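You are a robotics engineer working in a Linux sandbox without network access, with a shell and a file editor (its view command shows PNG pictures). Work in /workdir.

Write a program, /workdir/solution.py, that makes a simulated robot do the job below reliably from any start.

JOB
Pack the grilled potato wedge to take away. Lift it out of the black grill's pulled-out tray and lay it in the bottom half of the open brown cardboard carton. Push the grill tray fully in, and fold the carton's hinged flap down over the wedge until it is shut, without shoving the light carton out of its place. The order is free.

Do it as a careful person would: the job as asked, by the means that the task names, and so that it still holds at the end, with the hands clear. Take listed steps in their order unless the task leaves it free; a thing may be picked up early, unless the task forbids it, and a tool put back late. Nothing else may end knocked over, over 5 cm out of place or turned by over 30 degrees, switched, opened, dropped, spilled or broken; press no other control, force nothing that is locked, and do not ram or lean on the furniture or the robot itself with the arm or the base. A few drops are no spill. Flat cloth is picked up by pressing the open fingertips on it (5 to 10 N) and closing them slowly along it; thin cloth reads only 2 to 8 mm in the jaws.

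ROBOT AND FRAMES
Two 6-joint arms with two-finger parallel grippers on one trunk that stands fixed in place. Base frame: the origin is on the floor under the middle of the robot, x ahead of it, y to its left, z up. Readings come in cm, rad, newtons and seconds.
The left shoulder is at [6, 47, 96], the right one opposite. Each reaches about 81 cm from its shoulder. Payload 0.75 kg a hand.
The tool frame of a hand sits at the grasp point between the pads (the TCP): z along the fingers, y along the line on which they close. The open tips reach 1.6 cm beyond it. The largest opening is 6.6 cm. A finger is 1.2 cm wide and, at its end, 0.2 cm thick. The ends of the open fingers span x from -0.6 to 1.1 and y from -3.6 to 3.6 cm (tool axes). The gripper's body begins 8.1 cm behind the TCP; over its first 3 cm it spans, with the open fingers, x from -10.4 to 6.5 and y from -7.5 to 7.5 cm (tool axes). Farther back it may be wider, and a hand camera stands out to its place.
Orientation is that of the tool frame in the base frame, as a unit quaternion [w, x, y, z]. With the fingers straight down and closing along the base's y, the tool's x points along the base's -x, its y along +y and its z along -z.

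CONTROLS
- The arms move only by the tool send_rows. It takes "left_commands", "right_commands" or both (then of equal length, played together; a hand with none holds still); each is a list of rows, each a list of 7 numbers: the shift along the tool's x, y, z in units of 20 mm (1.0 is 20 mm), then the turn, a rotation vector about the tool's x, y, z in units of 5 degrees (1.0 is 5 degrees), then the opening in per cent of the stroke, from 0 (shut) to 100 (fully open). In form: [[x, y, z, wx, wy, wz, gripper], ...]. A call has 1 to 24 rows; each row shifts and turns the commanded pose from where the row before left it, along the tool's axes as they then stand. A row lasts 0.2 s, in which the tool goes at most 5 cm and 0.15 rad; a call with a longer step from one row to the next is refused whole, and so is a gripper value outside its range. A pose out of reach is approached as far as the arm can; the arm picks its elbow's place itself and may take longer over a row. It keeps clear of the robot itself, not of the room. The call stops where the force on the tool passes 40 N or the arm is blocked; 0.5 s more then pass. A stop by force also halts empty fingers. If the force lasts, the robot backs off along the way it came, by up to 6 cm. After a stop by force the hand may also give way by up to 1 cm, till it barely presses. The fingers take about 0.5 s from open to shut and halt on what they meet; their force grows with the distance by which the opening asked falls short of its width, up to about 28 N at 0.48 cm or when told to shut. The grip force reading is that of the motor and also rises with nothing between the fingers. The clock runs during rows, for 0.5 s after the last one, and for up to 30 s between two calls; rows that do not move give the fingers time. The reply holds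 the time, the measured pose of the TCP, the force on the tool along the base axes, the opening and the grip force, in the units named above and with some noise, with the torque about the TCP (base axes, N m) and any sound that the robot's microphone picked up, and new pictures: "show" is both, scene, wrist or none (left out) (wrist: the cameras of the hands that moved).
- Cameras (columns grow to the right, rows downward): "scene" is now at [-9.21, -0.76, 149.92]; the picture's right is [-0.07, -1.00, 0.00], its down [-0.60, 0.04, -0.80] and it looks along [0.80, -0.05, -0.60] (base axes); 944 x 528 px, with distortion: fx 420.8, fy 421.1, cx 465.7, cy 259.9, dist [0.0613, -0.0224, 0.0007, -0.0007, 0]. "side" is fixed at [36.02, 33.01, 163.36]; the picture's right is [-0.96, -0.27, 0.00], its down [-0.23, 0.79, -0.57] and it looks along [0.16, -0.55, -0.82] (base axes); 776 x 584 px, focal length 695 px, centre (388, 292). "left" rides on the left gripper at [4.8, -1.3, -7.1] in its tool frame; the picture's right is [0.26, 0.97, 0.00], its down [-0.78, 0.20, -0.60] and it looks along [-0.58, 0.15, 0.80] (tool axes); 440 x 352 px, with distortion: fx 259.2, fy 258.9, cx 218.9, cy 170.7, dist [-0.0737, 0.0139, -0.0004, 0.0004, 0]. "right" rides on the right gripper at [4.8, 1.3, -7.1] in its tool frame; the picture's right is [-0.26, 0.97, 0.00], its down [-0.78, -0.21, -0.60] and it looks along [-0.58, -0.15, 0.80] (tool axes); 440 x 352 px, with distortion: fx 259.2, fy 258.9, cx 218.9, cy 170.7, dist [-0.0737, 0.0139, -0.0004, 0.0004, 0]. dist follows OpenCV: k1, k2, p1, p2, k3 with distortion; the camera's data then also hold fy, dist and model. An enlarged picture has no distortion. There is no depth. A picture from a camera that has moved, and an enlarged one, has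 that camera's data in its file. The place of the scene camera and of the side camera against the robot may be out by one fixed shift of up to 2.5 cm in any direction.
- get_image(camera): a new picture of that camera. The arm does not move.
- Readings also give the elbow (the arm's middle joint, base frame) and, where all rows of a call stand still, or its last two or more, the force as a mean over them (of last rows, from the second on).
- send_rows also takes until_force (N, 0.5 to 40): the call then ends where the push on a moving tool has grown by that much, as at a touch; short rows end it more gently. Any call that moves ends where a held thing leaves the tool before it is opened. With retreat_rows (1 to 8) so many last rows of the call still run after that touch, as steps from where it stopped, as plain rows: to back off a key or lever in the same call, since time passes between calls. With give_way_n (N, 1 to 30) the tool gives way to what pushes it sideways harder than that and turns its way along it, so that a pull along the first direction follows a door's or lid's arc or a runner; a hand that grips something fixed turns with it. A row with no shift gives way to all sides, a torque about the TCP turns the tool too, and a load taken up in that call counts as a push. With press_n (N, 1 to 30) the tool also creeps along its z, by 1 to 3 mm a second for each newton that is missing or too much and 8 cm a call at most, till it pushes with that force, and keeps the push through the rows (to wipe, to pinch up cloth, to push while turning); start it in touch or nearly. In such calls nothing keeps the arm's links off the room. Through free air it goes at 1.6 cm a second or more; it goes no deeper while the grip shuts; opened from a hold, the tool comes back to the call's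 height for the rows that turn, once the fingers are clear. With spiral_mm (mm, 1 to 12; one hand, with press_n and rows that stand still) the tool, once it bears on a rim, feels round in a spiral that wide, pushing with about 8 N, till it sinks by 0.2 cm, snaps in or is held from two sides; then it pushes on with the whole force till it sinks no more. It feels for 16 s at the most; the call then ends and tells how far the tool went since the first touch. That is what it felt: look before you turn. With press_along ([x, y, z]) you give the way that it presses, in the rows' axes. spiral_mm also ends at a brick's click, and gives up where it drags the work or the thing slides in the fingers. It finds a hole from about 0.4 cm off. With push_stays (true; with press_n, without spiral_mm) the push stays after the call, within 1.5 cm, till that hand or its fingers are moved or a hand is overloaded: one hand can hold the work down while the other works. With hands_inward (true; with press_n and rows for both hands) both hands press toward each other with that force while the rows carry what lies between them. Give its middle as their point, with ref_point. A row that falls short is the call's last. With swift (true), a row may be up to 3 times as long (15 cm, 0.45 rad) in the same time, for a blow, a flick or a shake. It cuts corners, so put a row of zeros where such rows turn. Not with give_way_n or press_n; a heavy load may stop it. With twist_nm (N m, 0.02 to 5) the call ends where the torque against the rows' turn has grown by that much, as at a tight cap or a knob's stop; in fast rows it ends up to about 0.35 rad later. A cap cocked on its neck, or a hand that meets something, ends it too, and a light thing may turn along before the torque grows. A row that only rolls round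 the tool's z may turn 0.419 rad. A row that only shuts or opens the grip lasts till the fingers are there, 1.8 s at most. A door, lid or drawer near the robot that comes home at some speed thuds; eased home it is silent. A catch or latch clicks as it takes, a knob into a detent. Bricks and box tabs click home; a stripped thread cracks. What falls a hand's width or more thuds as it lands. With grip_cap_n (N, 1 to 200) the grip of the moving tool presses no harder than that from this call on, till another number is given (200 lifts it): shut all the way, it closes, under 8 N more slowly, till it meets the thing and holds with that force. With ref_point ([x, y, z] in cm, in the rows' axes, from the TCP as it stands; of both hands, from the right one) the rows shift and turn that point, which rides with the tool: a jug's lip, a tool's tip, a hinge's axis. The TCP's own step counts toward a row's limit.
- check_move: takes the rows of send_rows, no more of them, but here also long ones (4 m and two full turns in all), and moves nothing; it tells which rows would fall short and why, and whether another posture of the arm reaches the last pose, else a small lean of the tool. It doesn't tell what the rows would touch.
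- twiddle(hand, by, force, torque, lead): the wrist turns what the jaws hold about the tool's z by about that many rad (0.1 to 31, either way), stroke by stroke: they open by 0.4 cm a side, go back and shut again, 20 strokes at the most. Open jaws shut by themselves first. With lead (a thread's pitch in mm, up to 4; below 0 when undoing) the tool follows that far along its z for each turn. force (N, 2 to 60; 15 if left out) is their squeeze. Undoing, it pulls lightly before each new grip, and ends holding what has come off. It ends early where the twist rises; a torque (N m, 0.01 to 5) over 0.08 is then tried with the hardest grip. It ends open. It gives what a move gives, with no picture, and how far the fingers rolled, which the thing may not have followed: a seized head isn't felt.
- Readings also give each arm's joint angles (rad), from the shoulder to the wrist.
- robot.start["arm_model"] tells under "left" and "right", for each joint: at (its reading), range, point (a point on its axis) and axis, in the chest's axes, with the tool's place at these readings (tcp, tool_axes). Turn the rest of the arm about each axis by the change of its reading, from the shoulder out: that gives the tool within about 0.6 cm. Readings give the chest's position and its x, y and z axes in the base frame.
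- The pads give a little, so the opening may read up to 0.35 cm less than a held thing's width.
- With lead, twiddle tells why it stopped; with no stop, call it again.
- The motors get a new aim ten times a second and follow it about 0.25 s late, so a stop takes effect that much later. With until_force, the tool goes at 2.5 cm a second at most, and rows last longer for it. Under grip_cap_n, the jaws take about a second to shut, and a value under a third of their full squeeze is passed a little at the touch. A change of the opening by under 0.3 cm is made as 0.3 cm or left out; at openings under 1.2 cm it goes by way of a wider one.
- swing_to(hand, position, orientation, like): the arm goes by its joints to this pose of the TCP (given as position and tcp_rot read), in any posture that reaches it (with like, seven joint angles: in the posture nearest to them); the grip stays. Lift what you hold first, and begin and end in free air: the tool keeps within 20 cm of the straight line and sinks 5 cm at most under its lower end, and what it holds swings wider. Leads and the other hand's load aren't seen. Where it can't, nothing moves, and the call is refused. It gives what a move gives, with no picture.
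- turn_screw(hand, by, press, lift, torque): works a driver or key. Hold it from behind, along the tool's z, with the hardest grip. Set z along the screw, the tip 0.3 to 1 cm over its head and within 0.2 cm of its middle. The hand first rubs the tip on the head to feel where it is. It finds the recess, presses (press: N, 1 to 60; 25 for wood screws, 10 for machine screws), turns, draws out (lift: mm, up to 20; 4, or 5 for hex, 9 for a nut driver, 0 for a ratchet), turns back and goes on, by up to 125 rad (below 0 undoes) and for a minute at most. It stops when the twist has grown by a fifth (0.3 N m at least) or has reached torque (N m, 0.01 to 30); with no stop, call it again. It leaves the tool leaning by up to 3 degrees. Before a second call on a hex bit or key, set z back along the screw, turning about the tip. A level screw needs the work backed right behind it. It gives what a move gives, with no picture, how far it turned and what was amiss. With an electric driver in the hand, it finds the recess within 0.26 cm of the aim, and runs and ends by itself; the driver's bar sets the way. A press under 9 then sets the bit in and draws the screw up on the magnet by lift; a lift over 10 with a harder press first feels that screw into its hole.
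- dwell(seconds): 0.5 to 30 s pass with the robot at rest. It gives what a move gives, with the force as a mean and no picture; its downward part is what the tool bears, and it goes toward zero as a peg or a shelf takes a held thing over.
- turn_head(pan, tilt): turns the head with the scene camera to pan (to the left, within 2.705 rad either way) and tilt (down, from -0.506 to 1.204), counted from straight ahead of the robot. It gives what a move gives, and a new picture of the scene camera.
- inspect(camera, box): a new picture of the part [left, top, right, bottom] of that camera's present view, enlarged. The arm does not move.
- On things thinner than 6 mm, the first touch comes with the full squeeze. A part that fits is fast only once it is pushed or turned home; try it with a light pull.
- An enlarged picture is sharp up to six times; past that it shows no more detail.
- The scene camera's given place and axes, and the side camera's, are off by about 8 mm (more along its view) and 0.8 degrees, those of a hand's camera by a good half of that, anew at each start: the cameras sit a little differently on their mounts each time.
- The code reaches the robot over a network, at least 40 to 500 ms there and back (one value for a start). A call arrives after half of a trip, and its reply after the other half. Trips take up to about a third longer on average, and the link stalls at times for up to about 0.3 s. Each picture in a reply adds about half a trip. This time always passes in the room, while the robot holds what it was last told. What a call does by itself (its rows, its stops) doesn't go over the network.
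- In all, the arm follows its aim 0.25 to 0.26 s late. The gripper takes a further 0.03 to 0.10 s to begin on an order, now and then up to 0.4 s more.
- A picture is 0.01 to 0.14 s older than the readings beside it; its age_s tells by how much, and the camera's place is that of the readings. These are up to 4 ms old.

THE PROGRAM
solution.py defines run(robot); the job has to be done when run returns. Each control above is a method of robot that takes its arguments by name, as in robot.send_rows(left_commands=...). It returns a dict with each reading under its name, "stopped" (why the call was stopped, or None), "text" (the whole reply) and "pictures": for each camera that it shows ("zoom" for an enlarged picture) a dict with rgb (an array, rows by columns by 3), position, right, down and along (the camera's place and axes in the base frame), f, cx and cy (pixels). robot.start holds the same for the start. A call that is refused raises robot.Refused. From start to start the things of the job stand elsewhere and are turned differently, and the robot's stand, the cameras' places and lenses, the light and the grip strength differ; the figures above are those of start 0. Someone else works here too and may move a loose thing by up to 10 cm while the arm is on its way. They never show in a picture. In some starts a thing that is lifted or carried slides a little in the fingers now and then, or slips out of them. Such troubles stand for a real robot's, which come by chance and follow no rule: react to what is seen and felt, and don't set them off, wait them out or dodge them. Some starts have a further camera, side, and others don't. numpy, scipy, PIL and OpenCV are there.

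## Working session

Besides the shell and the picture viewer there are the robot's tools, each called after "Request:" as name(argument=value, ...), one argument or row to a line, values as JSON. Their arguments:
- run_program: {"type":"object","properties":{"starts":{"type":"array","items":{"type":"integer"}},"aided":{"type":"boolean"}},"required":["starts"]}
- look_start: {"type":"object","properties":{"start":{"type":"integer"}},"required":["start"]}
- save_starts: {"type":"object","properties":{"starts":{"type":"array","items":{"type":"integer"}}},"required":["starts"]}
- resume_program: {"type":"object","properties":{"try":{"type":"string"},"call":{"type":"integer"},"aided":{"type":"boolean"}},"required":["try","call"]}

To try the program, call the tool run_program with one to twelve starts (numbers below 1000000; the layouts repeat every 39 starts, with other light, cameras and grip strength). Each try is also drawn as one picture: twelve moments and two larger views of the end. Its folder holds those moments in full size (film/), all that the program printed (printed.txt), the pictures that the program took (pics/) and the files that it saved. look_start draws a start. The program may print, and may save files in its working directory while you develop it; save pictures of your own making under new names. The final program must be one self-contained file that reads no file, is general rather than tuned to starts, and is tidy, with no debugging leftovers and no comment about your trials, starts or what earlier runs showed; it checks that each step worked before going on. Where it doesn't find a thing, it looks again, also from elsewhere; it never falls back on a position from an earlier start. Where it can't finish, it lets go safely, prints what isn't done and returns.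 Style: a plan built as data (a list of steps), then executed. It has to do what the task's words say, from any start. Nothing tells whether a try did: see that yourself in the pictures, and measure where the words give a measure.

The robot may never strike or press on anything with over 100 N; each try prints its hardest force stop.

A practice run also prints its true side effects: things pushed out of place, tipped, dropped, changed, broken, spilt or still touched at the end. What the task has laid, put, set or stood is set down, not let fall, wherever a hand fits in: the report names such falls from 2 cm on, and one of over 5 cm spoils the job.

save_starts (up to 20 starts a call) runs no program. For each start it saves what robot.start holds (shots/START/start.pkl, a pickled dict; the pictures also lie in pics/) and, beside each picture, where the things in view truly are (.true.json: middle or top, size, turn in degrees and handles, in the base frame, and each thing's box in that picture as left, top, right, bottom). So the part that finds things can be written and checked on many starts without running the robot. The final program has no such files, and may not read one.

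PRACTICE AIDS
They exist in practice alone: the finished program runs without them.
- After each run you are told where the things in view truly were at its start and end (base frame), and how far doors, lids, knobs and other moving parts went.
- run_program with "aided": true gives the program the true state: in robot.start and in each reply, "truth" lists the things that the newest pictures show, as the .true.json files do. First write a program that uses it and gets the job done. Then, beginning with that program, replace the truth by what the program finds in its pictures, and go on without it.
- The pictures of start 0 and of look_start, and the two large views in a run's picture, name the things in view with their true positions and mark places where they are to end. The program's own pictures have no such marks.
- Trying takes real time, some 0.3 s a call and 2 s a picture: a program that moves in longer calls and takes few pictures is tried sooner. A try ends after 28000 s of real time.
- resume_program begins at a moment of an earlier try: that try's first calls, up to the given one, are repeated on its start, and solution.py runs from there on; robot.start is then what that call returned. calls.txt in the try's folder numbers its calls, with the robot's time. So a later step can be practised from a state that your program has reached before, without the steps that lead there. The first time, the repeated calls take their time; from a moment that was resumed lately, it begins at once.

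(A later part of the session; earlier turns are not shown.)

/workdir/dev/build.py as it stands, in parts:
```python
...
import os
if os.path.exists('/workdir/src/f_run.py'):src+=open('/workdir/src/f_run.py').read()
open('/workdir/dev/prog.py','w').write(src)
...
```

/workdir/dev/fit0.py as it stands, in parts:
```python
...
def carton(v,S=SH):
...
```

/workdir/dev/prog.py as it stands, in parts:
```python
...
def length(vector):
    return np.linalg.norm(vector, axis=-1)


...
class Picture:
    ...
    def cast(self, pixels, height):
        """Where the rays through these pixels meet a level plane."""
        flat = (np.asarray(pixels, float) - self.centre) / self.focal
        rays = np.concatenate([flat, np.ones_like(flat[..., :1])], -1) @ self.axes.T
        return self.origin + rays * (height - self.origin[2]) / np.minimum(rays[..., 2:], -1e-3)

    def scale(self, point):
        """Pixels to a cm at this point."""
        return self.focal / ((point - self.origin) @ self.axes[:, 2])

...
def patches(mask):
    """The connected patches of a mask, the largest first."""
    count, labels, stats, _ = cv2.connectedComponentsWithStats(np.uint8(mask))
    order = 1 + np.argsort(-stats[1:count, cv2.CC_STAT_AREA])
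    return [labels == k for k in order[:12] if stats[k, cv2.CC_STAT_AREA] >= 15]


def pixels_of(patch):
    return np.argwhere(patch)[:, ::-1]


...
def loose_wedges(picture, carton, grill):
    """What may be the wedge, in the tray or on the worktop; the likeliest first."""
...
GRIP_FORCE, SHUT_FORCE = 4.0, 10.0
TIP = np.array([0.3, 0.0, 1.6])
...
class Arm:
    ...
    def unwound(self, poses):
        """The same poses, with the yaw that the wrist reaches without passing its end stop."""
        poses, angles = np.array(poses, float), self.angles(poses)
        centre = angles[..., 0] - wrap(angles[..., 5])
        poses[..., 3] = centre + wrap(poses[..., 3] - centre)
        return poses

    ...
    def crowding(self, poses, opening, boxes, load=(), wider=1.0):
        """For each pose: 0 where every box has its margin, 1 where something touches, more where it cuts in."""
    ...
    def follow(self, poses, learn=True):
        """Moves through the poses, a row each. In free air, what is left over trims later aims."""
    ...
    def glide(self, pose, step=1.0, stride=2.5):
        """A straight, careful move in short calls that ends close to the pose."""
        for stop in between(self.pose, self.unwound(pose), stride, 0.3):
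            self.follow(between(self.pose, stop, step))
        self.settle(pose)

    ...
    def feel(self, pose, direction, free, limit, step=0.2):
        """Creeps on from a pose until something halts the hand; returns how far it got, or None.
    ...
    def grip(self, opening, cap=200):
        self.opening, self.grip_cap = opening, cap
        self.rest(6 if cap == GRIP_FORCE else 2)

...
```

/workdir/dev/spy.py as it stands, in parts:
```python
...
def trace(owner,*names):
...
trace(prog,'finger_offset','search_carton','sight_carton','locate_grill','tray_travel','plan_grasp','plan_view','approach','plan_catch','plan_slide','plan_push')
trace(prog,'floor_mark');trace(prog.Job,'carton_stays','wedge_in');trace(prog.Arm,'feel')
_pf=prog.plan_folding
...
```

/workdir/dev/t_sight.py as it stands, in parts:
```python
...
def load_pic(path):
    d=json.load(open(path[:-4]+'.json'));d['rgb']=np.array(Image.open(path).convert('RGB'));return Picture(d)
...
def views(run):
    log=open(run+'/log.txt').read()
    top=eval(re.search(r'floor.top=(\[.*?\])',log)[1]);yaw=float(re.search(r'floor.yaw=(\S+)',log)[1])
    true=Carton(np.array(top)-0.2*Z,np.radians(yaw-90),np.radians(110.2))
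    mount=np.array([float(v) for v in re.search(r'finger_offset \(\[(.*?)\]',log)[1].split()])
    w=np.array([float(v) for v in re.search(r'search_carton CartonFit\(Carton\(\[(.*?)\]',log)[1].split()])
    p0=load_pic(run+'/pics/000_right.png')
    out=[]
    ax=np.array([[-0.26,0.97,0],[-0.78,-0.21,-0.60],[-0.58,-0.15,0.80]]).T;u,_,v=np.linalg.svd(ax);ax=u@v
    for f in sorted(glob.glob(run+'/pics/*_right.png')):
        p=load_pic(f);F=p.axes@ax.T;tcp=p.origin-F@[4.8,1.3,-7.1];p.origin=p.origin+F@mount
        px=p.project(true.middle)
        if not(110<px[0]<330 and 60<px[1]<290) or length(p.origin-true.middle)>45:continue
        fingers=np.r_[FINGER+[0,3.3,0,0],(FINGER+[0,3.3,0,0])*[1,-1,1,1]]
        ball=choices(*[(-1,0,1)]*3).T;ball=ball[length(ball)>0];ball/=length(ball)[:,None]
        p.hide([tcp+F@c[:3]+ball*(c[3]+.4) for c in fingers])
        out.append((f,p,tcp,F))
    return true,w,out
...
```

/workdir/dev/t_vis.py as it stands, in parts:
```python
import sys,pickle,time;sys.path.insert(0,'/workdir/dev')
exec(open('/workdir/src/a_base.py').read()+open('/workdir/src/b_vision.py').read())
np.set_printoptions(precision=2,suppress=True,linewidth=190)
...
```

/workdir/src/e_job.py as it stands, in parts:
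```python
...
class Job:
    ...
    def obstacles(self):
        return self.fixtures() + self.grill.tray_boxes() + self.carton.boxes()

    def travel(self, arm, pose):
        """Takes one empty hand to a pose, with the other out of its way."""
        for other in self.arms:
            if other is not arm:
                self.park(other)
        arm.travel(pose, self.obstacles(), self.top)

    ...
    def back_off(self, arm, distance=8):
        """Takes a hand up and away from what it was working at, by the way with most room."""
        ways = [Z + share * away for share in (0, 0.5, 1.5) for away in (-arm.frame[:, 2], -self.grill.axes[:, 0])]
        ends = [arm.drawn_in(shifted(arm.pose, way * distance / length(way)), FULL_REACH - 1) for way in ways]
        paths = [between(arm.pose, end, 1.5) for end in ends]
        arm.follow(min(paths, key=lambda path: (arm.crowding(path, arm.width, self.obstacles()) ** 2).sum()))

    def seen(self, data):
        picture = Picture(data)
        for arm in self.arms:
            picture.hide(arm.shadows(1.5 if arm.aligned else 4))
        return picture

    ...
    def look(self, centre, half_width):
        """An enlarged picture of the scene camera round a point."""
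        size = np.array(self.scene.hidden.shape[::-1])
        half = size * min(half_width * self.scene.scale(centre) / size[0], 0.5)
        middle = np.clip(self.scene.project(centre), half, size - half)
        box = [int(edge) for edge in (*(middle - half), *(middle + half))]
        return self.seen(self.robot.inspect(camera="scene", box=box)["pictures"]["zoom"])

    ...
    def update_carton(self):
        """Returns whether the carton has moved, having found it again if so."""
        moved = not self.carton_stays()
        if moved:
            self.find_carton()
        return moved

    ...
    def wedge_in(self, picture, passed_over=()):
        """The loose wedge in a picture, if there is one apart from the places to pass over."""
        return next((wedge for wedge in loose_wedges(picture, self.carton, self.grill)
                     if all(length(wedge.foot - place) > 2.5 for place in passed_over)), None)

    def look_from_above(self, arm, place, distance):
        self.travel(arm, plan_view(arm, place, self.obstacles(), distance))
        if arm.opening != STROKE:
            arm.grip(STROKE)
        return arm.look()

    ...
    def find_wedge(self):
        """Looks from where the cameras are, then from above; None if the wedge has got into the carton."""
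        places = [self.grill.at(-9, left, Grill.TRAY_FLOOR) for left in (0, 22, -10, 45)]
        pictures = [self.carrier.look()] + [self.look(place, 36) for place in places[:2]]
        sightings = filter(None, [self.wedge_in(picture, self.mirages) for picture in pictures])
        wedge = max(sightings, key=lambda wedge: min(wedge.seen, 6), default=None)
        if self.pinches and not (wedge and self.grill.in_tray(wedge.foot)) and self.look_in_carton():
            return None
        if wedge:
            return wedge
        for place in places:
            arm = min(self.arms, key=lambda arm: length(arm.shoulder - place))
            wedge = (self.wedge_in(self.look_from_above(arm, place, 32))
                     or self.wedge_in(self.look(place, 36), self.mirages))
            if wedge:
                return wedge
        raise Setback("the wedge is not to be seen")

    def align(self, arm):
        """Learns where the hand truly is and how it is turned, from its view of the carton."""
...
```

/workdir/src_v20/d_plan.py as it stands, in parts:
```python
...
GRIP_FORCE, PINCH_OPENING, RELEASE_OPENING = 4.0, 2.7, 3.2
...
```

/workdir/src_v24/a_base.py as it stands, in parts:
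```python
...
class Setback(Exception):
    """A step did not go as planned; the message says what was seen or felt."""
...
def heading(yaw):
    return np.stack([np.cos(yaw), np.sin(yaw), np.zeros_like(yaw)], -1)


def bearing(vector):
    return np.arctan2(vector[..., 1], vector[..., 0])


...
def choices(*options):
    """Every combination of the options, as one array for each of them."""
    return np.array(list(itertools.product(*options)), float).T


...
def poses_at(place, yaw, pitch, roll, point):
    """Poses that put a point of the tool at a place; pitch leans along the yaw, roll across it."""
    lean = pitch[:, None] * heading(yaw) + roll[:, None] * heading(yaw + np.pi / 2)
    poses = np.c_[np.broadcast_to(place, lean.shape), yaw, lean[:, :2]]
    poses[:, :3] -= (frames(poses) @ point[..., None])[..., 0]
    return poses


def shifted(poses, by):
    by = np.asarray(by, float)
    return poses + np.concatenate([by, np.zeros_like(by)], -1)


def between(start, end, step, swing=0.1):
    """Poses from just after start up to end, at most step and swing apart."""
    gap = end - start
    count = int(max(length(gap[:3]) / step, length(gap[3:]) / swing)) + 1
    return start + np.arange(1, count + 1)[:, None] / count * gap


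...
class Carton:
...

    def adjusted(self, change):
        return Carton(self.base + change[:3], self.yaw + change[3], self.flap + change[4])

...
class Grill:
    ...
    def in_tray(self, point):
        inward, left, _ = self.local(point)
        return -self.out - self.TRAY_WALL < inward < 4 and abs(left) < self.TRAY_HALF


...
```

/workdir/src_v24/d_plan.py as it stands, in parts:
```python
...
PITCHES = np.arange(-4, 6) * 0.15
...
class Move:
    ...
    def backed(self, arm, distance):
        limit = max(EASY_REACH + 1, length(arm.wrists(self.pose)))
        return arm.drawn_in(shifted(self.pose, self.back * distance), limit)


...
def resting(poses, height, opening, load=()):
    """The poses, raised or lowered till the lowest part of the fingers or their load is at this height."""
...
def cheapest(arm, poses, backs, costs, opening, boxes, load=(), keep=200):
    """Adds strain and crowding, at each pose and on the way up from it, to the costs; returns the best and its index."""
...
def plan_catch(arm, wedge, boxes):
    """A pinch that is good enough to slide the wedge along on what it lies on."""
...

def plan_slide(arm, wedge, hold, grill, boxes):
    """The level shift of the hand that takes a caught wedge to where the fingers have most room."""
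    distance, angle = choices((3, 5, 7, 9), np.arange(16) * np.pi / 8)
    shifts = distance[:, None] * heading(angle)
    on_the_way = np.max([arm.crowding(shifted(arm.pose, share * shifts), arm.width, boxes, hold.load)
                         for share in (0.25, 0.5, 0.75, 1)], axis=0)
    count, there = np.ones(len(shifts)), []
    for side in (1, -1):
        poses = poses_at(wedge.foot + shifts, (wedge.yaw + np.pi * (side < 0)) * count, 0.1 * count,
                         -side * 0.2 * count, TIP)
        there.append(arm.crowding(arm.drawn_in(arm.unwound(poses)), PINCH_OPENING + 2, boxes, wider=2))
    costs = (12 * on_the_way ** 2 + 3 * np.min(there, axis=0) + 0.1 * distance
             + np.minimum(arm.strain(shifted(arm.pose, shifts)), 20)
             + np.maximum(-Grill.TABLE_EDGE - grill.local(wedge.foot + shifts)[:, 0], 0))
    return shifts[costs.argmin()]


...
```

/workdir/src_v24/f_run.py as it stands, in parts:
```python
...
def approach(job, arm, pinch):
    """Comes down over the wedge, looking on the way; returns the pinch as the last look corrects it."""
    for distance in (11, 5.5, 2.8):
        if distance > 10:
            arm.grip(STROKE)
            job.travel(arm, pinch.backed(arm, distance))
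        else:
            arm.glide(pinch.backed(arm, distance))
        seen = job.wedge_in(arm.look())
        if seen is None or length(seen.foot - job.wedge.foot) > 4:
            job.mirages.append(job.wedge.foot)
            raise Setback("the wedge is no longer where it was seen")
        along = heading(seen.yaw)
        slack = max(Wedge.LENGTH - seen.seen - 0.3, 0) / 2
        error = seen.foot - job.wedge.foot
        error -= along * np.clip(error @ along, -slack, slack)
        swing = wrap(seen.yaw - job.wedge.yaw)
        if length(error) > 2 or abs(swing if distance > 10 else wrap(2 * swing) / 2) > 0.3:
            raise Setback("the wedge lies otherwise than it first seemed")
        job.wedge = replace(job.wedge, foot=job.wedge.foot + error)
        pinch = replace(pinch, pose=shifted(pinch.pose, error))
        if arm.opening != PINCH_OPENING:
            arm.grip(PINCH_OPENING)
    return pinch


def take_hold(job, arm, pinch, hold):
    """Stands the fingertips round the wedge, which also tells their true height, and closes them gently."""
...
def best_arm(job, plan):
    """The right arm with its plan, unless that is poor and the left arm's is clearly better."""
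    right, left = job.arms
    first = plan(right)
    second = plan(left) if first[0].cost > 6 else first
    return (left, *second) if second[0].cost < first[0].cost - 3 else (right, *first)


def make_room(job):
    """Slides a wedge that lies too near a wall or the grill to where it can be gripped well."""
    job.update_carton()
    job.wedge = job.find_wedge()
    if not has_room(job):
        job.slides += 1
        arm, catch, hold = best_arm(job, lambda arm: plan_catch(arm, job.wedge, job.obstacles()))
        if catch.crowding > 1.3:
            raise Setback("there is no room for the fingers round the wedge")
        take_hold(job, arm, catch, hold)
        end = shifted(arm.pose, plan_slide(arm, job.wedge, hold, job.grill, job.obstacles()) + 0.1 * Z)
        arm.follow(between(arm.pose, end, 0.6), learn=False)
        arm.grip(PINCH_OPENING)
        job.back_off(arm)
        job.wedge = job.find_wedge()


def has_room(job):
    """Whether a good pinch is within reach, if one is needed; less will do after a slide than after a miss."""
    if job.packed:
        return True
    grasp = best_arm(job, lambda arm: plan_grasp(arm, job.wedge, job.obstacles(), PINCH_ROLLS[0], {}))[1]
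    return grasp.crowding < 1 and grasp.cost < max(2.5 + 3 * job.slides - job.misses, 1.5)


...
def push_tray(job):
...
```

View /workdir/dev/m1.png

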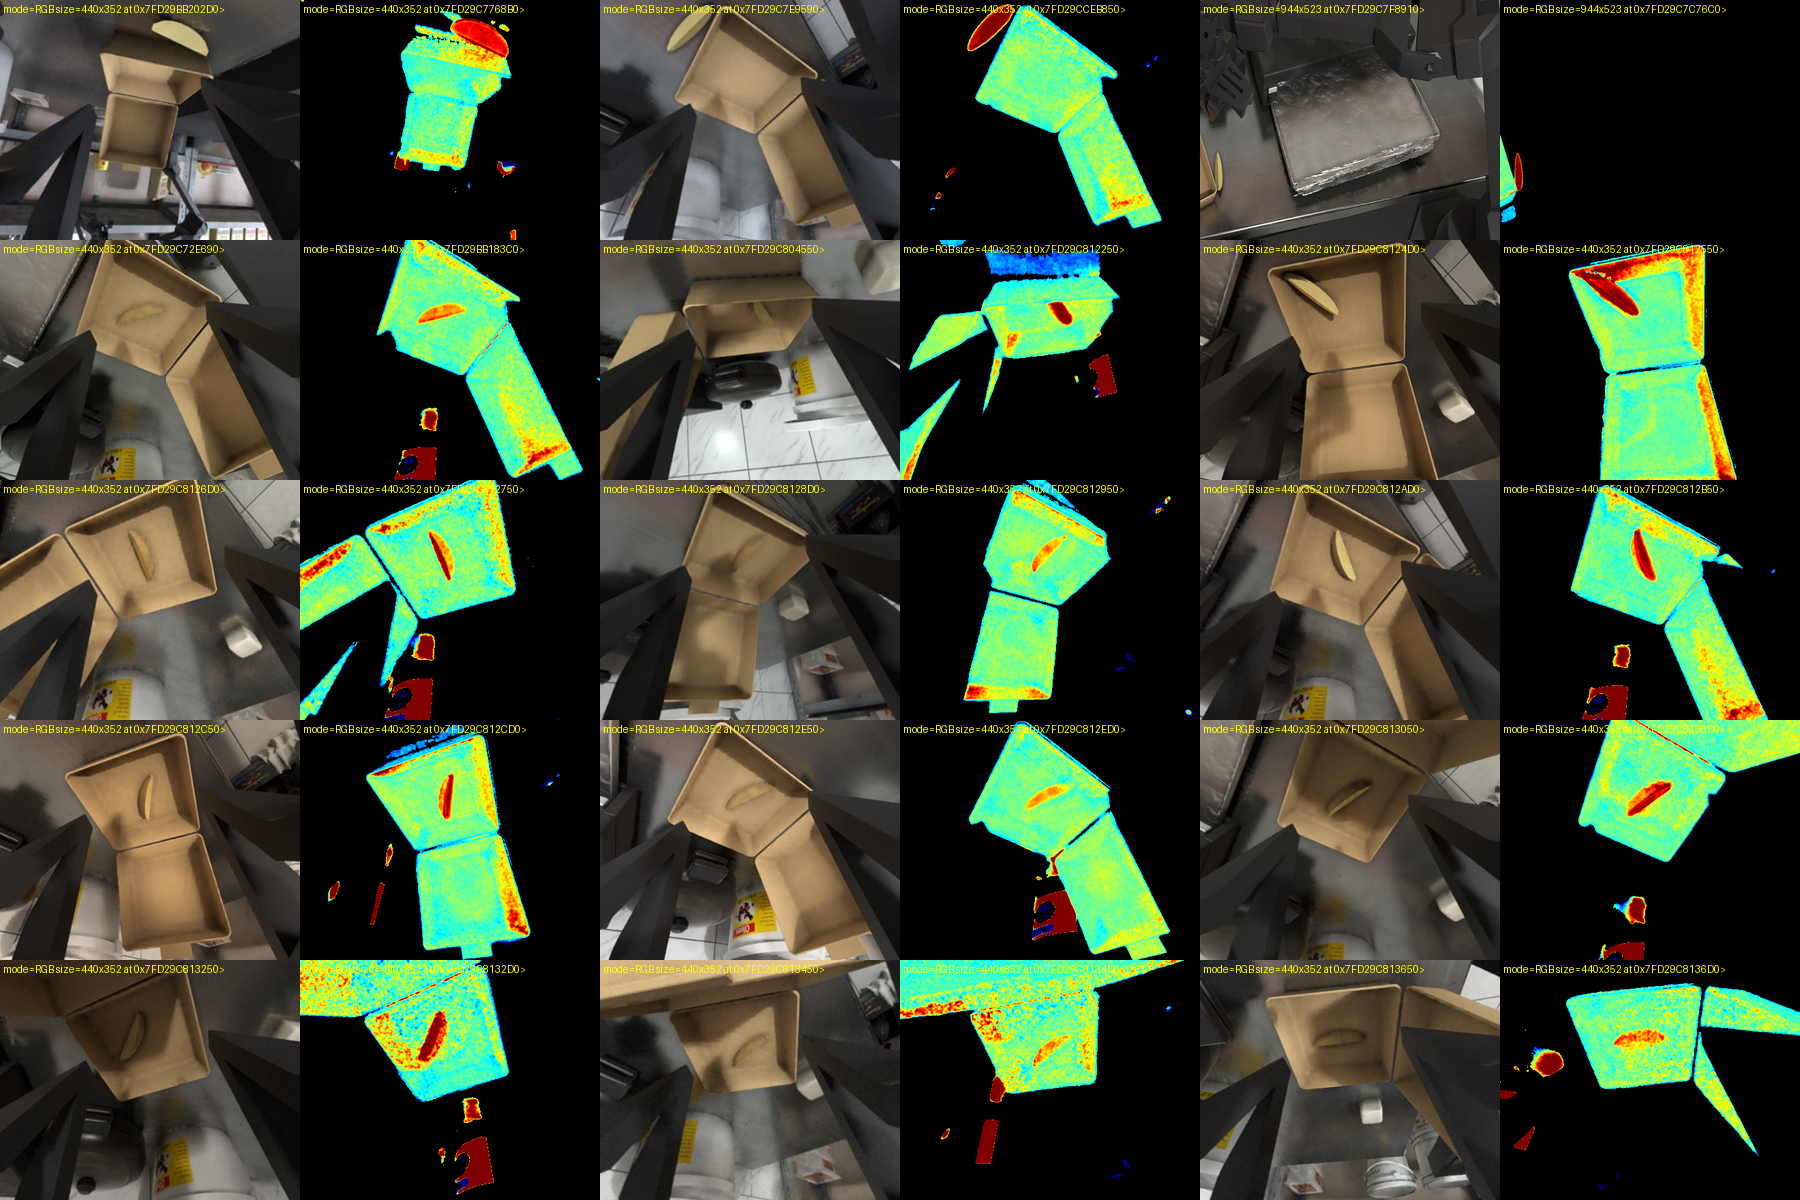

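```bash
cd /workdir && cat > dev/t_green.py <<'EOF'
import sys,glob,pickle;sys.path.insert(0,'/workdir/dev')
from t_sight import *
def feats(p):
    r,g,b=np.moveaxis(np.log(cv2.GaussianBlur(np.float32(p.rgb),(0,0),1.0)+1),-1,0)
    return g-r,b-g-0.9*(g-r)
for run in sys.argv[1:]:
    true,w,vs=views(run)
    W=[];C=[]
    for f in sorted(glob.glob(run+'/pics/*_right.png'))[1:9]:
        p=load_pic(f);F=feats(p)
        for pa in patches(p.tan>0.24)[:3]:
            core=cv2.erode(np.uint8(pa),np.ones((5,5)))>0
            if core.sum()<100:continue
            c=p.cast(pixels_of(pa).mean(0),83);a=pa.sum()/p.scale(c)**2
            if c[1]<-18 and 4<a<16:W.append([np.percentile(x[core],[10,50,90]) for x in F]+[np.percentile(p.light[core],[10,50,90])])
            elif length(c-true.base)<14 and a>80:C.append([np.percentile(x[core],[3,50,97]) for x in F]+[np.percentile(p.light[core],[3,50,97])])
    if W and C:
        W,C=np.median(W,0),np.median(C,0);print(run[5:].ljust(12),'g-r W',W[0]-C[0][1],'C',C[0]-C[0][1],'| tint W',W[1]-C[1][1],'C',C[1]-C[1][1],'| light',W[2].round(),C[2].round())
EOF
python3 dev/t_green.py runs/021_* runs/023_* runs/024_start{16,17,19,43,48} runs/025_*
```

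```text
021_start2   g-r W [-0.    0.16  0.18] C [-0.04  0.    0.07] | tint W [-0.14 -0.12 -0.06] C [-0.04  0.    0.03] | light [ 58. 228. 239.] [ 61. 103. 199.]
021_start3   g-r W [-0.01  0.01  0.05] C [-0.09  0.    0.03] | tint W [-0.08 -0.07 -0.04] C [-0.05  0.    0.03] | light [117. 133. 149.] [ 59. 126. 171.]
021_start4   g-r W [0.01 0.04 0.15] C [-0.06  0.    0.08] | tint W [-0.1  -0.06 -0.04] C [-0.07  0.    0.03] | light [ 61. 103. 183.] [ 44.  74. 167.]
021_start5   g-r W [-0.02 -0.01  0.06] C [-0.11  0.    0.03] | tint W [-0.1  -0.06 -0.04] C [-0.07  0.    0.02] | light [ 99. 125. 148.] [ 56. 149. 192.]
021_start7   g-r W [-0.02  0.08  0.11] C [-0.07  0.    0.02] | tint W [-0.15 -0.13 -0.08] C [-0.04  0.    0.02] | light [ 83. 177. 187.] [ 77. 131. 165.]
021_start8   g-r W [-0.07 -0.03 -0.01] C [-0.1   0.    0.02] | tint W [-0.1  -0.06 -0.04] C [-0.06  0.    0.03] | light [ 54.  87. 109.] [ 53. 129. 162.]
023_start10  g-r W [0.02 0.03 0.05] C [-0.1   0.    0.04] | tint W [-0.12 -0.07 -0.05] C [-0.08  0.    0.03] | light [ 68. 116. 147.] [ 54. 128. 170.]
023_start11  g-r W [-0.02 -0.    0.11] C [-0.09  0.    0.04] | tint W [-0.13 -0.09 -0.04] C [-0.06  0.    0.03] | light [ 80. 118. 231.] [ 49. 101. 182.]
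023_start13  g-r W [-0.01  0.    0.04] C [-0.16  0.    0.02] | tint W [-0.1  -0.07 -0.05] C [-0.11  0.    0.02] | light [ 79. 119. 130.] [ 45. 130. 173.]
023_start14  g-r W [-0.07 -0.02  0.08] C [-0.14  0.    0.02] | tint W [-0.15 -0.11 -0.07] C [-0.07  0.    0.03] | light [ 52.  86. 120.] [ 57. 156. 184.]
023_start15  g-r W [-0.01  0.05  0.11] C [-0.1   0.    0.03] | tint W [-0.15 -0.11 -0.04] C [-0.06  0.    0.02] | light [101. 143. 174.] [ 51. 126. 165.]
023_start7   g-r W [-0.01  0.1   0.12] C [-0.1   0.    0.04] | tint W [-0.14 -0.12 -0.04] C [-0.08  0.    0.02] | light [ 77. 174. 185.] [ 46. 122. 167.]
024_start16  g-r W [-0.05 -0.    0.12] C [-0.12  0.    0.02] | tint W [-0.15 -0.12 -0.07] C [-0.08  0.    0.03] | light [ 65.  97. 217.] [ 56. 137. 174.]
024_start17  g-r W [0.01 0.02 0.03] C [-0.09  0.    0.02] | tint W [-0.08 -0.06 -0.05] C [-0.7   0.    0.02] | light [104. 161. 175.] [ 69. 158. 196.]
024_start19  g-r W [0.05 0.12 0.14] C [-0.05  0.    0.08] | tint W [-0.17 -0.13 -0.04] C [-0.04  0.    0.02] | light [128. 140. 150.] [ 46.  71. 157.]
024_start43  g-r W [0.01 0.04 0.1 ] C [-0.06  0.    0.08] | tint W [-0.11 -0.06 -0.03] C [-0.1   0.    0.04] | light [ 49.  82. 108.] [ 35.  57. 132.]
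024_start48  g-r W [-0.06 -0.04 -0.02] C [-0.14  0.    0.03] | tint W [-0.11 -0.08 -0.05] C [-0.1   0.    0.03] | light [68. 73. 82.] [ 50. 164. 199.]
025_start1   g-r W [-0.01 -0.    0.01] C [-0.11  0.    0.04] | tint W [-0.1  -0.08 -0.06] C [-0.06  0.    0.02] | light [ 58. 132. 142.] [ 53. 138. 206.]
025_start18  g-r W [-0.    0.07  0.17] C [-0.05  0.    0.08] | tint W [-0.14 -0.11 -0.06] C [-0.06  0.    0.04] | light [ 59.  90. 208.] [ 48.  86. 161.]
025_start3   g-r W [-0.01  0.01  0.05] C [-0.09  0.    0.03] | tint W [-0.08 -0.07 -0.05] C [-0.04  0.    0.02] | light [117. 133. 149.] [ 59. 126. 173.]
025_start5   g-r W [-0.02 -0.    0.09] C [-0.08  0.    0.03] | tint W [-0.11 -0.06 -0.04] C [-0.04  0.    0.02] | light [ 99. 131. 158.] [ 64. 143. 188.]
```

```bash
cd /workdir && python3 - <<'EOF'
def sub(p,a,b):
    s=open(p).read();assert s.count(a)==1,(p,a,s.count(a));open(p,'w').write(s.replace(a,b))
sub('src/a_base.py','''    def adjusted(self, change):''','''    def gap(self, point):
        """How far a point on the worktop lies from the carton's foot."""
        return length(np.maximum(np.abs((point - self.base) @ self.axes)[:2] - self.FLOOR, 0))

    def adjusted(self, change):''')
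sub('src/d_plan.py','''def plan_slide(arm, wedge, hold, grill, boxes):
    """The level shift of the hand that takes a caught wedge to where the fingers have most room."""
    distance, angle = choices((3, 5, 7, 9), np.arange(16) * np.pi / 8)
    shifts = distance[:, None] * heading(angle)
    on_the_way = np.max([arm.crowding(shifted(arm.pose, share * shifts), arm.width, boxes, hold.load)
''','''def plan_rake(arm, wedge, away, boxes):
    """A way to stand the shut fingers behind the wedge, leaning over it, to draw it away."""
    side, skew, pitch, roll = choices((1, -1), (-0.3, 0, 0.3), PITCHES, (0.3, 0.45, 0.6))
    poses = poses_at(wedge.foot - 1.4 * away, bearing(away) + side * np.pi / 2 + skew, pitch, side * roll, TIP)
    poses = arm.unwound(resting(poses, wedge.foot[2], 0))
    backs = np.tile(0.9 * Z + 0.45 * away, (len(poses), 1))
    return cheapest(arm, poses, backs, 3 * np.abs(skew) + 2 * pitch ** 2 + 3 * roll, 0, boxes)


def plan_slide(arm, wedge, load, angles, grill, boxes):
    """The level shift of the hand, at one of these angles, that takes the wedge to where the fingers have most room."""
    distance, angle = choices((3, 5, 7, 9), angles)
    shifts = distance[:, None] * heading(angle)
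    on_the_way = np.max([arm.crowding(shifted(arm.pose, share * shifts), arm.width, boxes, load)
''')
s=open('src/f_run.py').read()
old=s[s.index('def make_room(job):'):s.index('def has_room(job):')]
sub('src/f_run.py',old,'''def slide_wedge(job):
    """Catches the wedge wherever the fingers fit and slides it to where it can be gripped well."""
    arm, catch, hold = best_arm(job, lambda arm: plan_catch(arm, job.wedge, job.obstacles()))
    if catch.crowding > 1.3:
        raise Setback("there is no room for the fingers round the wedge")
    take_hold(job, arm, catch, hold)
    shift = plan_slide(arm, job.wedge, hold.load, np.arange(16) * np.pi / 8, job.grill, job.obstacles())
    arm.follow(between(arm.pose, shifted(arm.pose, shift + 0.1 * Z), 0.6), learn=False)
    arm.grip(PINCH_OPENING)
    job.back_off(arm)


def rake_wedge(job):
    """Draws a wedge that lies along the carton's wall away from it with the shut fingertips."""
    def plan(arm):
        return plan_rake(arm, job.wedge, away, job.obstacles())

    away = heading(job.wedge.yaw + np.pi / 2)
    away *= np.sign(away @ (job.wedge.foot - job.carton.base))
    arm = best_arm(job, plan)[0]
    job.align(arm)
    job.wedge = job.seen_again(job.look_from_above(arm, job.wedge.foot, 22))
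    rake = plan(arm)[0]
    if rake.crowding > 1.7:
        raise Setback("there is no room for the fingers behind the wedge")
    arm.grip(0, SHUT_FORCE)
    job.travel(arm, rake.backed(arm, 7))
    arm.glide(rake.backed(arm, 4))
    arm.glide(shifted(rake.pose, 1.9 * Z))
    if arm.feel(rake.pose, -Z, -1.5, 3.5) is None:
        raise Setback("the fingertips did not come to rest behind the wedge")
    shift = plan_slide(arm, job.wedge, (), bearing(away) + np.linspace(-0.4, 0.4, 3), job.grill, job.obstacles())
    arm.follow(between(arm.pose, shifted(arm.pose, shift + 0.6 * away + 0.1 * Z), 0.6), learn=False)
    job.back_off(arm)


def make_room(job):
    """Finds the wedge; where the fingers have no room round it, moves it, or the tray if it lies beside that."""
    job.update_carton()
    job.wedge = job.find_wedge()
    if has_room(job):
        return
    if not (job.grill.in_tray(job.wedge.foot) or job.tray_home):
        push_tray(job)
    else:
        job.slides += 1
        (rake_wedge if job.carton.gap(job.wedge.foot) < 3.8 else slide_wedge)(job)
    job.wedge = job.find_wedge()


''')
sub('src/f_run.py','''        seen = job.wedge_in(arm.look())
        if seen is None or length(seen.foot - job.wedge.foot) > 4:
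            job.mirages.append(job.wedge.foot)
            raise Setback("the wedge is no longer where it was seen")
''','''        seen = job.seen_again(arm.look())
''')
sub('src/e_job.py','''    def look_from_above(self''','''    def seen_again(self, picture):
        """The wedge as a closer picture shows it. If it isn't there, far views of that place are no longer trusted."""
        for wedge in loose_wedges(picture, self.carton, self.grill):
            if length(wedge.foot - self.wedge.foot) < 4:
                return wedge
        self.mirages.append(self.wedge.foot)
        raise Setback("the wedge is no longer where it was seen")

    def look_from_above(self''')
sub('src/e_job.py','''        for place in places:
            arm = min(''','''        for place in [*places, *(self.carton.base + 9 * heading(self.carton.yaw + np.arange(4) * np.pi / 2))]:
            arm = min(''')
sub('dev/spy.py',"trace(prog.Job,'carton_stays','wedge_in')","trace(prog.Job,'carton_stays','wedge_in','seen_again');trace(prog,'plan_rake')")
EOF
echo '{"18":["drop"],"3":["drop2","carton2"],"5":["drop2"],"6":["drop2"],"9":["drop"]}' > dev/cfg.json; python3 dev/build.py x2.py
```

```text
(no output)
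```

Request:
run_program(
  starts=[18,3,6],
  aided=true,
)

```text
start 18: the program ran to its end; ended at 327 s after 215 calls; force stops 0; side effects: burger box was pushed out of place; picture: runs/026_start18/film.png
truly, at the start (base frame, cm): potato wedge middle [43.0, -30.3, 82.7], turned -81.0 degrees; burger box top [43.1, -4.2, 80.2], turned 75.0 degrees; grill tray middle [50.2, -35.2, 82.2], slid to 17.0 (shut 0.0, open 19.0); burger box lid middle [32.2, -1.4, 89.0], turned to 110.2 degrees (shut 0.0, open 165.0); burger box middle [43.1, -4.2, 81.8], turned 75.0 degrees; white cheese piece middle [48.0, 20.0, 81.5], turned -90.0 degrees; party grill middle [71.5, -34.0, 84.6], turned -86.0 degrees
truly, at the end (base frame, cm): potato wedge middle [45.4, -20.8, 80.6], turned -129.0 degrees; grill tray middle [67.2, -34.0, 82.2], slid to 0.0 (shut 0.0, open 19.0); burger box lid middle [28.7, 0.7, 10.4], turned to 88.7 degrees (shut 0.0, open 165.0); mince toast middle [53.0, 77.0, 97.8], turned -20.0 degrees; glass plate middle [53.0, 77.0, 96.7], turned -90.0 degrees; white cheese piece middle [48.0, 20.0, 81.5], turned -90.0 degrees
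truly, parts that move: grill tray slides from 0 (shut) to 190 (open) mm: 170 at the start, -0 to 170 on the way, 0 at the end; burger box lid turns from 0 (shut) to 165 (open) degrees: 110.2 at the start, 88.7 to 110.6 on the way, 88.7 at the end; waffle iron lid turns from 0 (shut) to 84 (open) degrees: -0 at the start, -0 to -0 on the way, -0 at the end; olive tongs arm turns from 0 (shut) to 7 (open) degrees: -0 at the start, -0 to -0 on the way, -0 at the end
18 {'drop'}
lay wedge in carton: injected drop
find wedge and make room round it: its check failed
find wedge and make room round it: carton is not to be seen
find wedge and make room round it: carton is not to be seen
find wedge and make room round it: carton is not to be seen
find wedge and make room round it: carton is not to be seen
find wedge and make room round it: carton is not to be seen
find wedge and make room round it: carton is not to be seen
find wedge and make room round it: carton is not to be seen
find wedge and make room round it: carton is not to be seen
find wedge and make room round it: carton is not to be seen
find wedge and make room round it: carton is not to be seen
find wedge and make room round it: carton is not to be seen
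find wedge and make room round it: carton is not to be seen
find wedge and make room round it: carton is not to be seen
Not done: find wedge and make room round it; lift wedge out; lay wedge in

start 3: the program ran to its end; ended at 333 s after 228 calls; force stops 0; side effects: none; picture: runs/026_start3/film.png
truly, at the start (base frame, cm): potato wedge middle [35.9, -35.5, 82.7], turned 27.0 degrees; burger box top [31.7, 5.8, 80.2], turned 14.0 degrees; grill tray middle [35.2, -35.2, 82.2], slid to 17.0 (shut 0.0, open 19.0); burger box lid middle [29.1, 16.8, 89.0], turned to 110.2 degrees (shut 0.0, open 165.0); burger box middle [31.7, 5.8, 81.8], turned 14.0 degrees; party grill middle [56.5, -34.0, 84.6], turned -86.0 degrees; pail lid middle [60.8, 13.4, 95.9], turned -90.0 degrees; waffle iron lid middle [58.2, -3.5, 86.5], turned to -0.0 degrees (shut 0.0, open 84.0); olive tongs arm middle [59.7, 18.5, 88.8], turned to -0.0 degrees (shut 0.0, open 7.0); waffle iron middle [57.8, -3.5, 83.0], turned -90.0 degrees; olive tongs middle [61.6, 20.4, 90.7], turned -85.0 degrees; olives pail middle [61.0, 16.8, 87.5], turned -28.0 degrees
truly, at the end (base frame, cm): potato wedge middle [31.7, 6.4, 81.1], turned 165.0 degrees; burger box top [31.8, 5.6, 80.2], turned 14.0 degrees; grill tray middle [52.2, -34.1, 82.2], slid to 0.0 (shut 0.0, open 19.0); burger box lid middle [31.8, 5.6, 86.2], turned to -0.0 degrees (shut 0.0, open 165.0); mince toast middle [38.0, 77.0, 97.8], turned -20.0 degrees; glass plate middle [38.0, 77.0, 96.7], turned -90.0 degrees; baking tray middle [48.5, 77.5, 96.2], turned 0.0 degrees; party grill middle [56.5, -34.0, 84.6], turned -86.0 degrees; white cheese piece middle [33.0, 20.0, 81.5], turned -90.0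 degrees; olive tongs middle [61.6, 20.4, 90.7], turned -85.0 degrees; tongs middle [57.2, 77.9, 97.5], turned -20.0 degrees; pail lid middle [60.8, 13.4, 95.9], turned -90.0 degrees; olive tongs arm middle [59.7, 18.5, 88.8], turned to -0.0 degrees (shut 0.0, open 7.0)
truly, parts that move: grill tray slides from 0 (shut) to 190 (open) mm: 170 at the start, -0 to 170 on the way, 0 at the end; burger box lid turns from 0 (shut) to 165 (open) degrees: 110.2 at the start, -0 to 110.4 on the way, -0 at the end; waffle iron lid turns from 0 (shut) to 84 (open) degrees: -0 at the start, -0 to -0 on the way, -0 at the end; olive tongs arm turns from 0 (shut) to 7 (open) degrees: -0 at the start, -0 to -0 on the way, -0 at the end
3 {'drop2', 'carton2'}
lay wedge in carton: right arm was stopped: stopped in row 5 (right hand): the
lay wedge in carton: right arm was stopped: stopped in row 8 (right hand): the
Done: wedge is in carton, tray is in and flap is shut.

start 6: the program ran to its end; ended at 991 s after 806 calls; force stops 0; side effects: potato wedge was dropped, not set down; potato wedge was let fall 11 cm into its place; picture: runs/026_start6/film.png
truly, at the start (base frame, cm): potato wedge middle [38.4, -37.8, 82.7], turned -61.0 degrees; burger box top [34.0, -3.9, 80.2], turned -179.0 degrees; grill tray middle [40.2, -35.2, 82.2], slid to 17.0 (shut 0.0, open 19.0); burger box lid middle [34.2, -15.2, 89.0], turned to 110.2 degrees (shut 0.0, open 165.0); mince toast middle [43.0, 77.0, 97.8], turned -20.0 degrees; glass plate middle [43.0, 77.0, 96.7], turned -90.0 degrees; party grill middle [61.5, -34.0, 84.6], turned -86.0 degrees; baking tray middle [53.5, 77.5, 96.2], turned 0.0 degrees; white cheese piece middle [38.0, 20.0, 81.5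], turned -90.0 degrees
truly, at the end (base frame, cm): potato wedge middle [42.1, -10.4, 80.6], turned -84.0 degrees; burger box top [34.0, -3.9, 80.2], turned -179.0 degrees; grill tray middle [57.2, -34.0, 82.2], slid to 0.0 (shut 0.0, open 19.0); burger box lid middle [34.2, -15.2, 89.0], turned to 110.2 degrees (shut 0.0, open 165.0); mince toast middle [43.0, 77.0, 97.8], turned -20.0 degrees; glass plate middle [43.0, 77.0, 96.7], turned -90.0 degrees; white cheese piece middle [38.0, 20.0, 81.5], turned -90.0 degrees; baking tray middle [53.5, 77.5, 96.2], turned 0.0 degrees; party grill middle [61.5, -34.0, 84.6], turned -86.0 degrees; grill switch middle [67.0, -54.7, 84.5], turned to -26.0 degrees (shut -26.0, open 26.0)
truly, parts that move: grill tray slides from 0 (shut) to 190 (open) mm: 170 at the start, -0 to 170 on the way, 0 at the end; burger box lid turns from 0 (shut) to 165 (open) degrees: 110.2 at the start, 110.2 to 110.2 on the way, 110.2 at the end; grill switch turns from -26 (shut) to 26 (open) degrees: -26 at the start, -26 to -26 on the way, -26 at the end; waffle iron lid turns from 0 (shut) to 84 (open) degrees: -0 at the start, -0 to -0 on the way, -0 at the end; olive tongs arm turns from 0 (shut) to 7 (open) degrees: -0 at the start, -0 to -0 on the way, -0 at the end
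6 {'drop2'}
lay wedge in carton: injected drop
find wedge and make room round it: wedge is not to be seen
find wedge and make room round it: wedge is not to be seen
find wedge and make room round it: wedge is not to be seen
find wedge and make room round it: wedge is not to be seen
find wedge and make room round it: wedge is not to be seen
find wedge and make room round it: wedge is not to be seen
find wedge and make room round it: wedge is not to be seen
find wedge and make room round it: wedge is not to be seen
find wedge and make room round it: wedge is not to be seen
find wedge and make room round it: wedge is not to be seen
find wedge and make room round it: wedge is not to be seen
find wedge and make room round it: wedge is not to be seen
find wedge and make room round it: wedge is not to be seen
find wedge and make room round it: wedge is not to be seen
Not done: find wedge and make room round it; lift wedge out; lay wedge in
```

```bash
cd /workdir && awk '/INJECT/{f=1} f' runs/026_start18/log.txt | grep -v "^  #.*inspect$" | cut -c1-200 | awk '/check failed/{f=1} f' | head -70
```

```text
PRINT find the wedge and make room round it: its check failed
== make_room
> carton_stays True [0.1s]
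  #111 164.7 r n1 [39.34 -8.95 99.56] F [-6. -7. -1.] w 6.6 0.0  
> wedge_in Wedge([ 45.22 -11.44  78.38], 0.39, 6.09) [0.0s]
> wedge_in Wedge([ 45.05 -11.33  78.38], 0.39, 5.29) [0.0s]
> wedge_in Wedge([ 45.07 -11.32  78.38], 0.38, 5.33) [0.1s]
> carton_stays True [0.2s]
> plan_view [42.35 -6.44 93.54  1.62 -0.    0.  ] [0.0s]
  #115 168.0 r n3 [41.54 -7.53 95.44] F [-13. -14.  -2.] w 6.6 0.0  
  #116 169.0 r n1 [41.42 -7.52 95.25] F [17. 19.  1.] w 6.6 0.2  
  #117 169.9 r n1 [41.34 -7.61 95.13] F [18. 20.  3.] w 6.6 0.0  
> floor_mark 0.006 [0.1s]
> plan_view [40.47 -7.61 98.17  1.37  0.    0.  ] [0.0s]
  #118 171.7 r n3 [39.26 -8.77 99.74] F [16. 16.  3.] w 6.6 0.1  
  #119 172.7 r n1 [39.18 -8.85 99.8 ] F [ 3.  4. -5.] w 6.6 0.1  
> floor_mark 0.009 [0.1s]
> plan_grasp (Move([ 43.87 -11.93  80.14   3.93   0.57   0.28], [-0.4  -0.4   0.83], 0.81, 14.38), Hold(-0.60, 0.21, 0.70)) [0.2s]
> plan_grasp (Move([ 44.67 -11.61  80.14  -0.01  -0.6   -0.2 ], [ 0.56 -0.01  0.83], inf, inf), Hold(-0.60, -0.21, -1.30)) [0.0s]
> plan_rake (Move([ 44.15 -11.26  79.78  -2.75   0.19   0.73], [ 0.17 -0.42  0.9 ], 0.48, 4.94), 125) [0.1s]
> plan_view [ 42.   -12.53  91.63   0.73   0.     0.  ] [0.0s]
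  #120 175.4 r n7 [ 40.91 -13.67  93.27] F [16. 15.  1.] w 6.6 0.1  
  #121 176.4 r n1 [ 40.92 -13.68  93.27] F [15. 15.  0.] w 6.6 0.0  
> seen_again Wedge([ 45.48 -11.53  78.38], 0.38, 6.30) [0.0s]
> plan_rake (Move([ 44.41 -11.36  79.78  -2.75   0.19   0.73], [ 0.17 -0.42  0.9 ], 0.46, 4.77), 125) [0.1s]
  #122 181.6 r n2 [ 40.92 -13.74  93.3 ] F [11. 11. -1.] w 0.0 24.1  
  #123 184.3 r n9 [ 41.84 -14.3   91.86] F [14. 13. -0.] w 0.0 24.1  
  #124 186.9 r n9 [ 42.73 -14.72  90.47] F [14. 11. -2.] w 0.0 24.5  
  #125 189.5 r n9 [ 43.89 -15.13  89.25] F [2. 2. 6.] w 0.0 24.5  
  #126 192.0 r n9 [ 44.79 -15.54  87.91] F [2. 2. 5.] w 0.0 24.5  
  #127 193.2 r n2 [ 44.44 -14.86  86.54] F [ 3. -0.  5.] w 0.0 24.1  
  #128 194.5 r n2 [ 44.4  -14.16  85.24] F [-10.  -8.   4.] w 0.0 24.4  
  #129 195.5 r n1 [ 44.15 -14.24  84.9 ] F [13.  6. -5.] w 0.0 24.0  
  #130 196.9 r n3 [ 43.7  -12.53  83.52] F [-10.  -8.   3.] w 0.0 24.4  
  #131 197.8 r n1 [ 43.67 -12.53  83.4 ] F [-8. -7.  6.] w 0.0 24.2  
  #132 198.9 r n1 [ 43.43 -12.56  83.05] F [2. 1. 4.] w 0.0 24.3  
  #133 199.9 r n1 [ 43.36 -12.57  82.79] F [1. 1. 4.] w 0.0 24.1  
  #134 200.9 r n1 [ 43.35 -12.6   82.65] F [2. 1. 4.] w 0.0 24.2  
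  #135 201.9 r n1 [ 43.32 -12.58  82.44] F [3. 1. 6.] w 0.0 24.2  
  #136 202.8 r n1 [ 43.34 -12.56  82.24] F [3. 2. 5.] w 0.0 24.4  
  #137 203.8 r n1 [ 43.32 -12.57  82.03] F [2. 1. 6.] w 0.0 24.2   wedge.centre=[44.9, -13.1, 80.6]
  #138 204.8 r n1 [ 43.3  -12.59  81.84] F [2. 1. 5.] w 0.0 24.1   wedge.centre=[45.0, -13.1, 80.7] floor.top=[43.2, -4.0, 80.4] floor.yaw=77.0 x lid.now=110.4
  #139 205.8 r n1 [ 43.25 -12.6   81.57] F [-0. -0.  6.] w 0.0 24.6   wedge.centre=[45.2, -13.0, 80.8] floor.top=[43.1, -4.0, 80.9] x lid.now=110.6
  #140 206.8 r n1 [ 43.27 -12.58  81.54] F [-3. -3.  8.] w 0.0 24.1  ['heard: thud'] wedge.centre=[45.2, -12.9, 80.7] floor.top=[20.2, -1.1, 63.2] floor.yaw=88.0 x lid.now=98.7
  #141 207.7 r n1 [ 43.31 -12.54  81.55] F [-2. -4. 10.] w 0.0 23.8  ['heard: thud'] wedge.centre=[45.3, -12.9, 80.7] x lid.now=88.7
  #142 208.7 r n1 [ 43.31 -12.54  81.55] F [1. 0. 3.] w 0.0 24.2   wedge.centre=[45.3, -12.8, 80.6]
> feel -0.076 [0.1s]
> plan_slide [-0.11 -9.    0.  ] [0.0s]
  #143 212.7 r n16 [ 43.27 -22.16  81.52] F [11.  6. -9.] w 0.0 24.0   wedge.centre=[45.5, -21.0, 80.6]
  #144 214.7 r n6 [ 43.27 -22.29  89.34] F [-1.  1. -8.] w 0.0 23.9   wedge.centre=[45.4, -20.8, 80.6]
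  #145 215.7 r n1 [ 43.28 -22.29  89.38] F [-1.  1. -9.] w 0.0 23.8  
> wedge_in Wedge([ 46.75 -19.44  78.38], -2.26, 7.08) [0.0s]
> wedge_in Wedge([ 45.69 -18.93  78.38], 0.81, 6.89) [0.0s]
> wedge_in Wedge([ 45.67 -18.93  78.38], 0.81, 6.86) [0.1s]
> carton_stays False [0.1s]
  #149 turn_head
  #150 221.8 r n10 [ 40.22 -32.78  98.14] F [11.  4. -1.] w 0.0 24.2  
  #151 224.6 r n10 [ 37.52 -43.32 107.24] F [ 1.  2. -9.] w 0.0 24.1  
  #152 227.4 r n10 [ 34.85 -53.98 116.01] F [ 3.  2. -7.] w 0.0 23.9  
  #153 turn_head
  #154 turn_head
  #155 turn_head
PRINT find the wedge and make room round it: the carton is not to be seen
== make_room
> carton_stays False [0.1s]
  #157 turn_head
  #158 turn_head
  #159 turn_head
  #160 turn_head
PRINT find the wedge and make room round it: the carton is not to be seen
```

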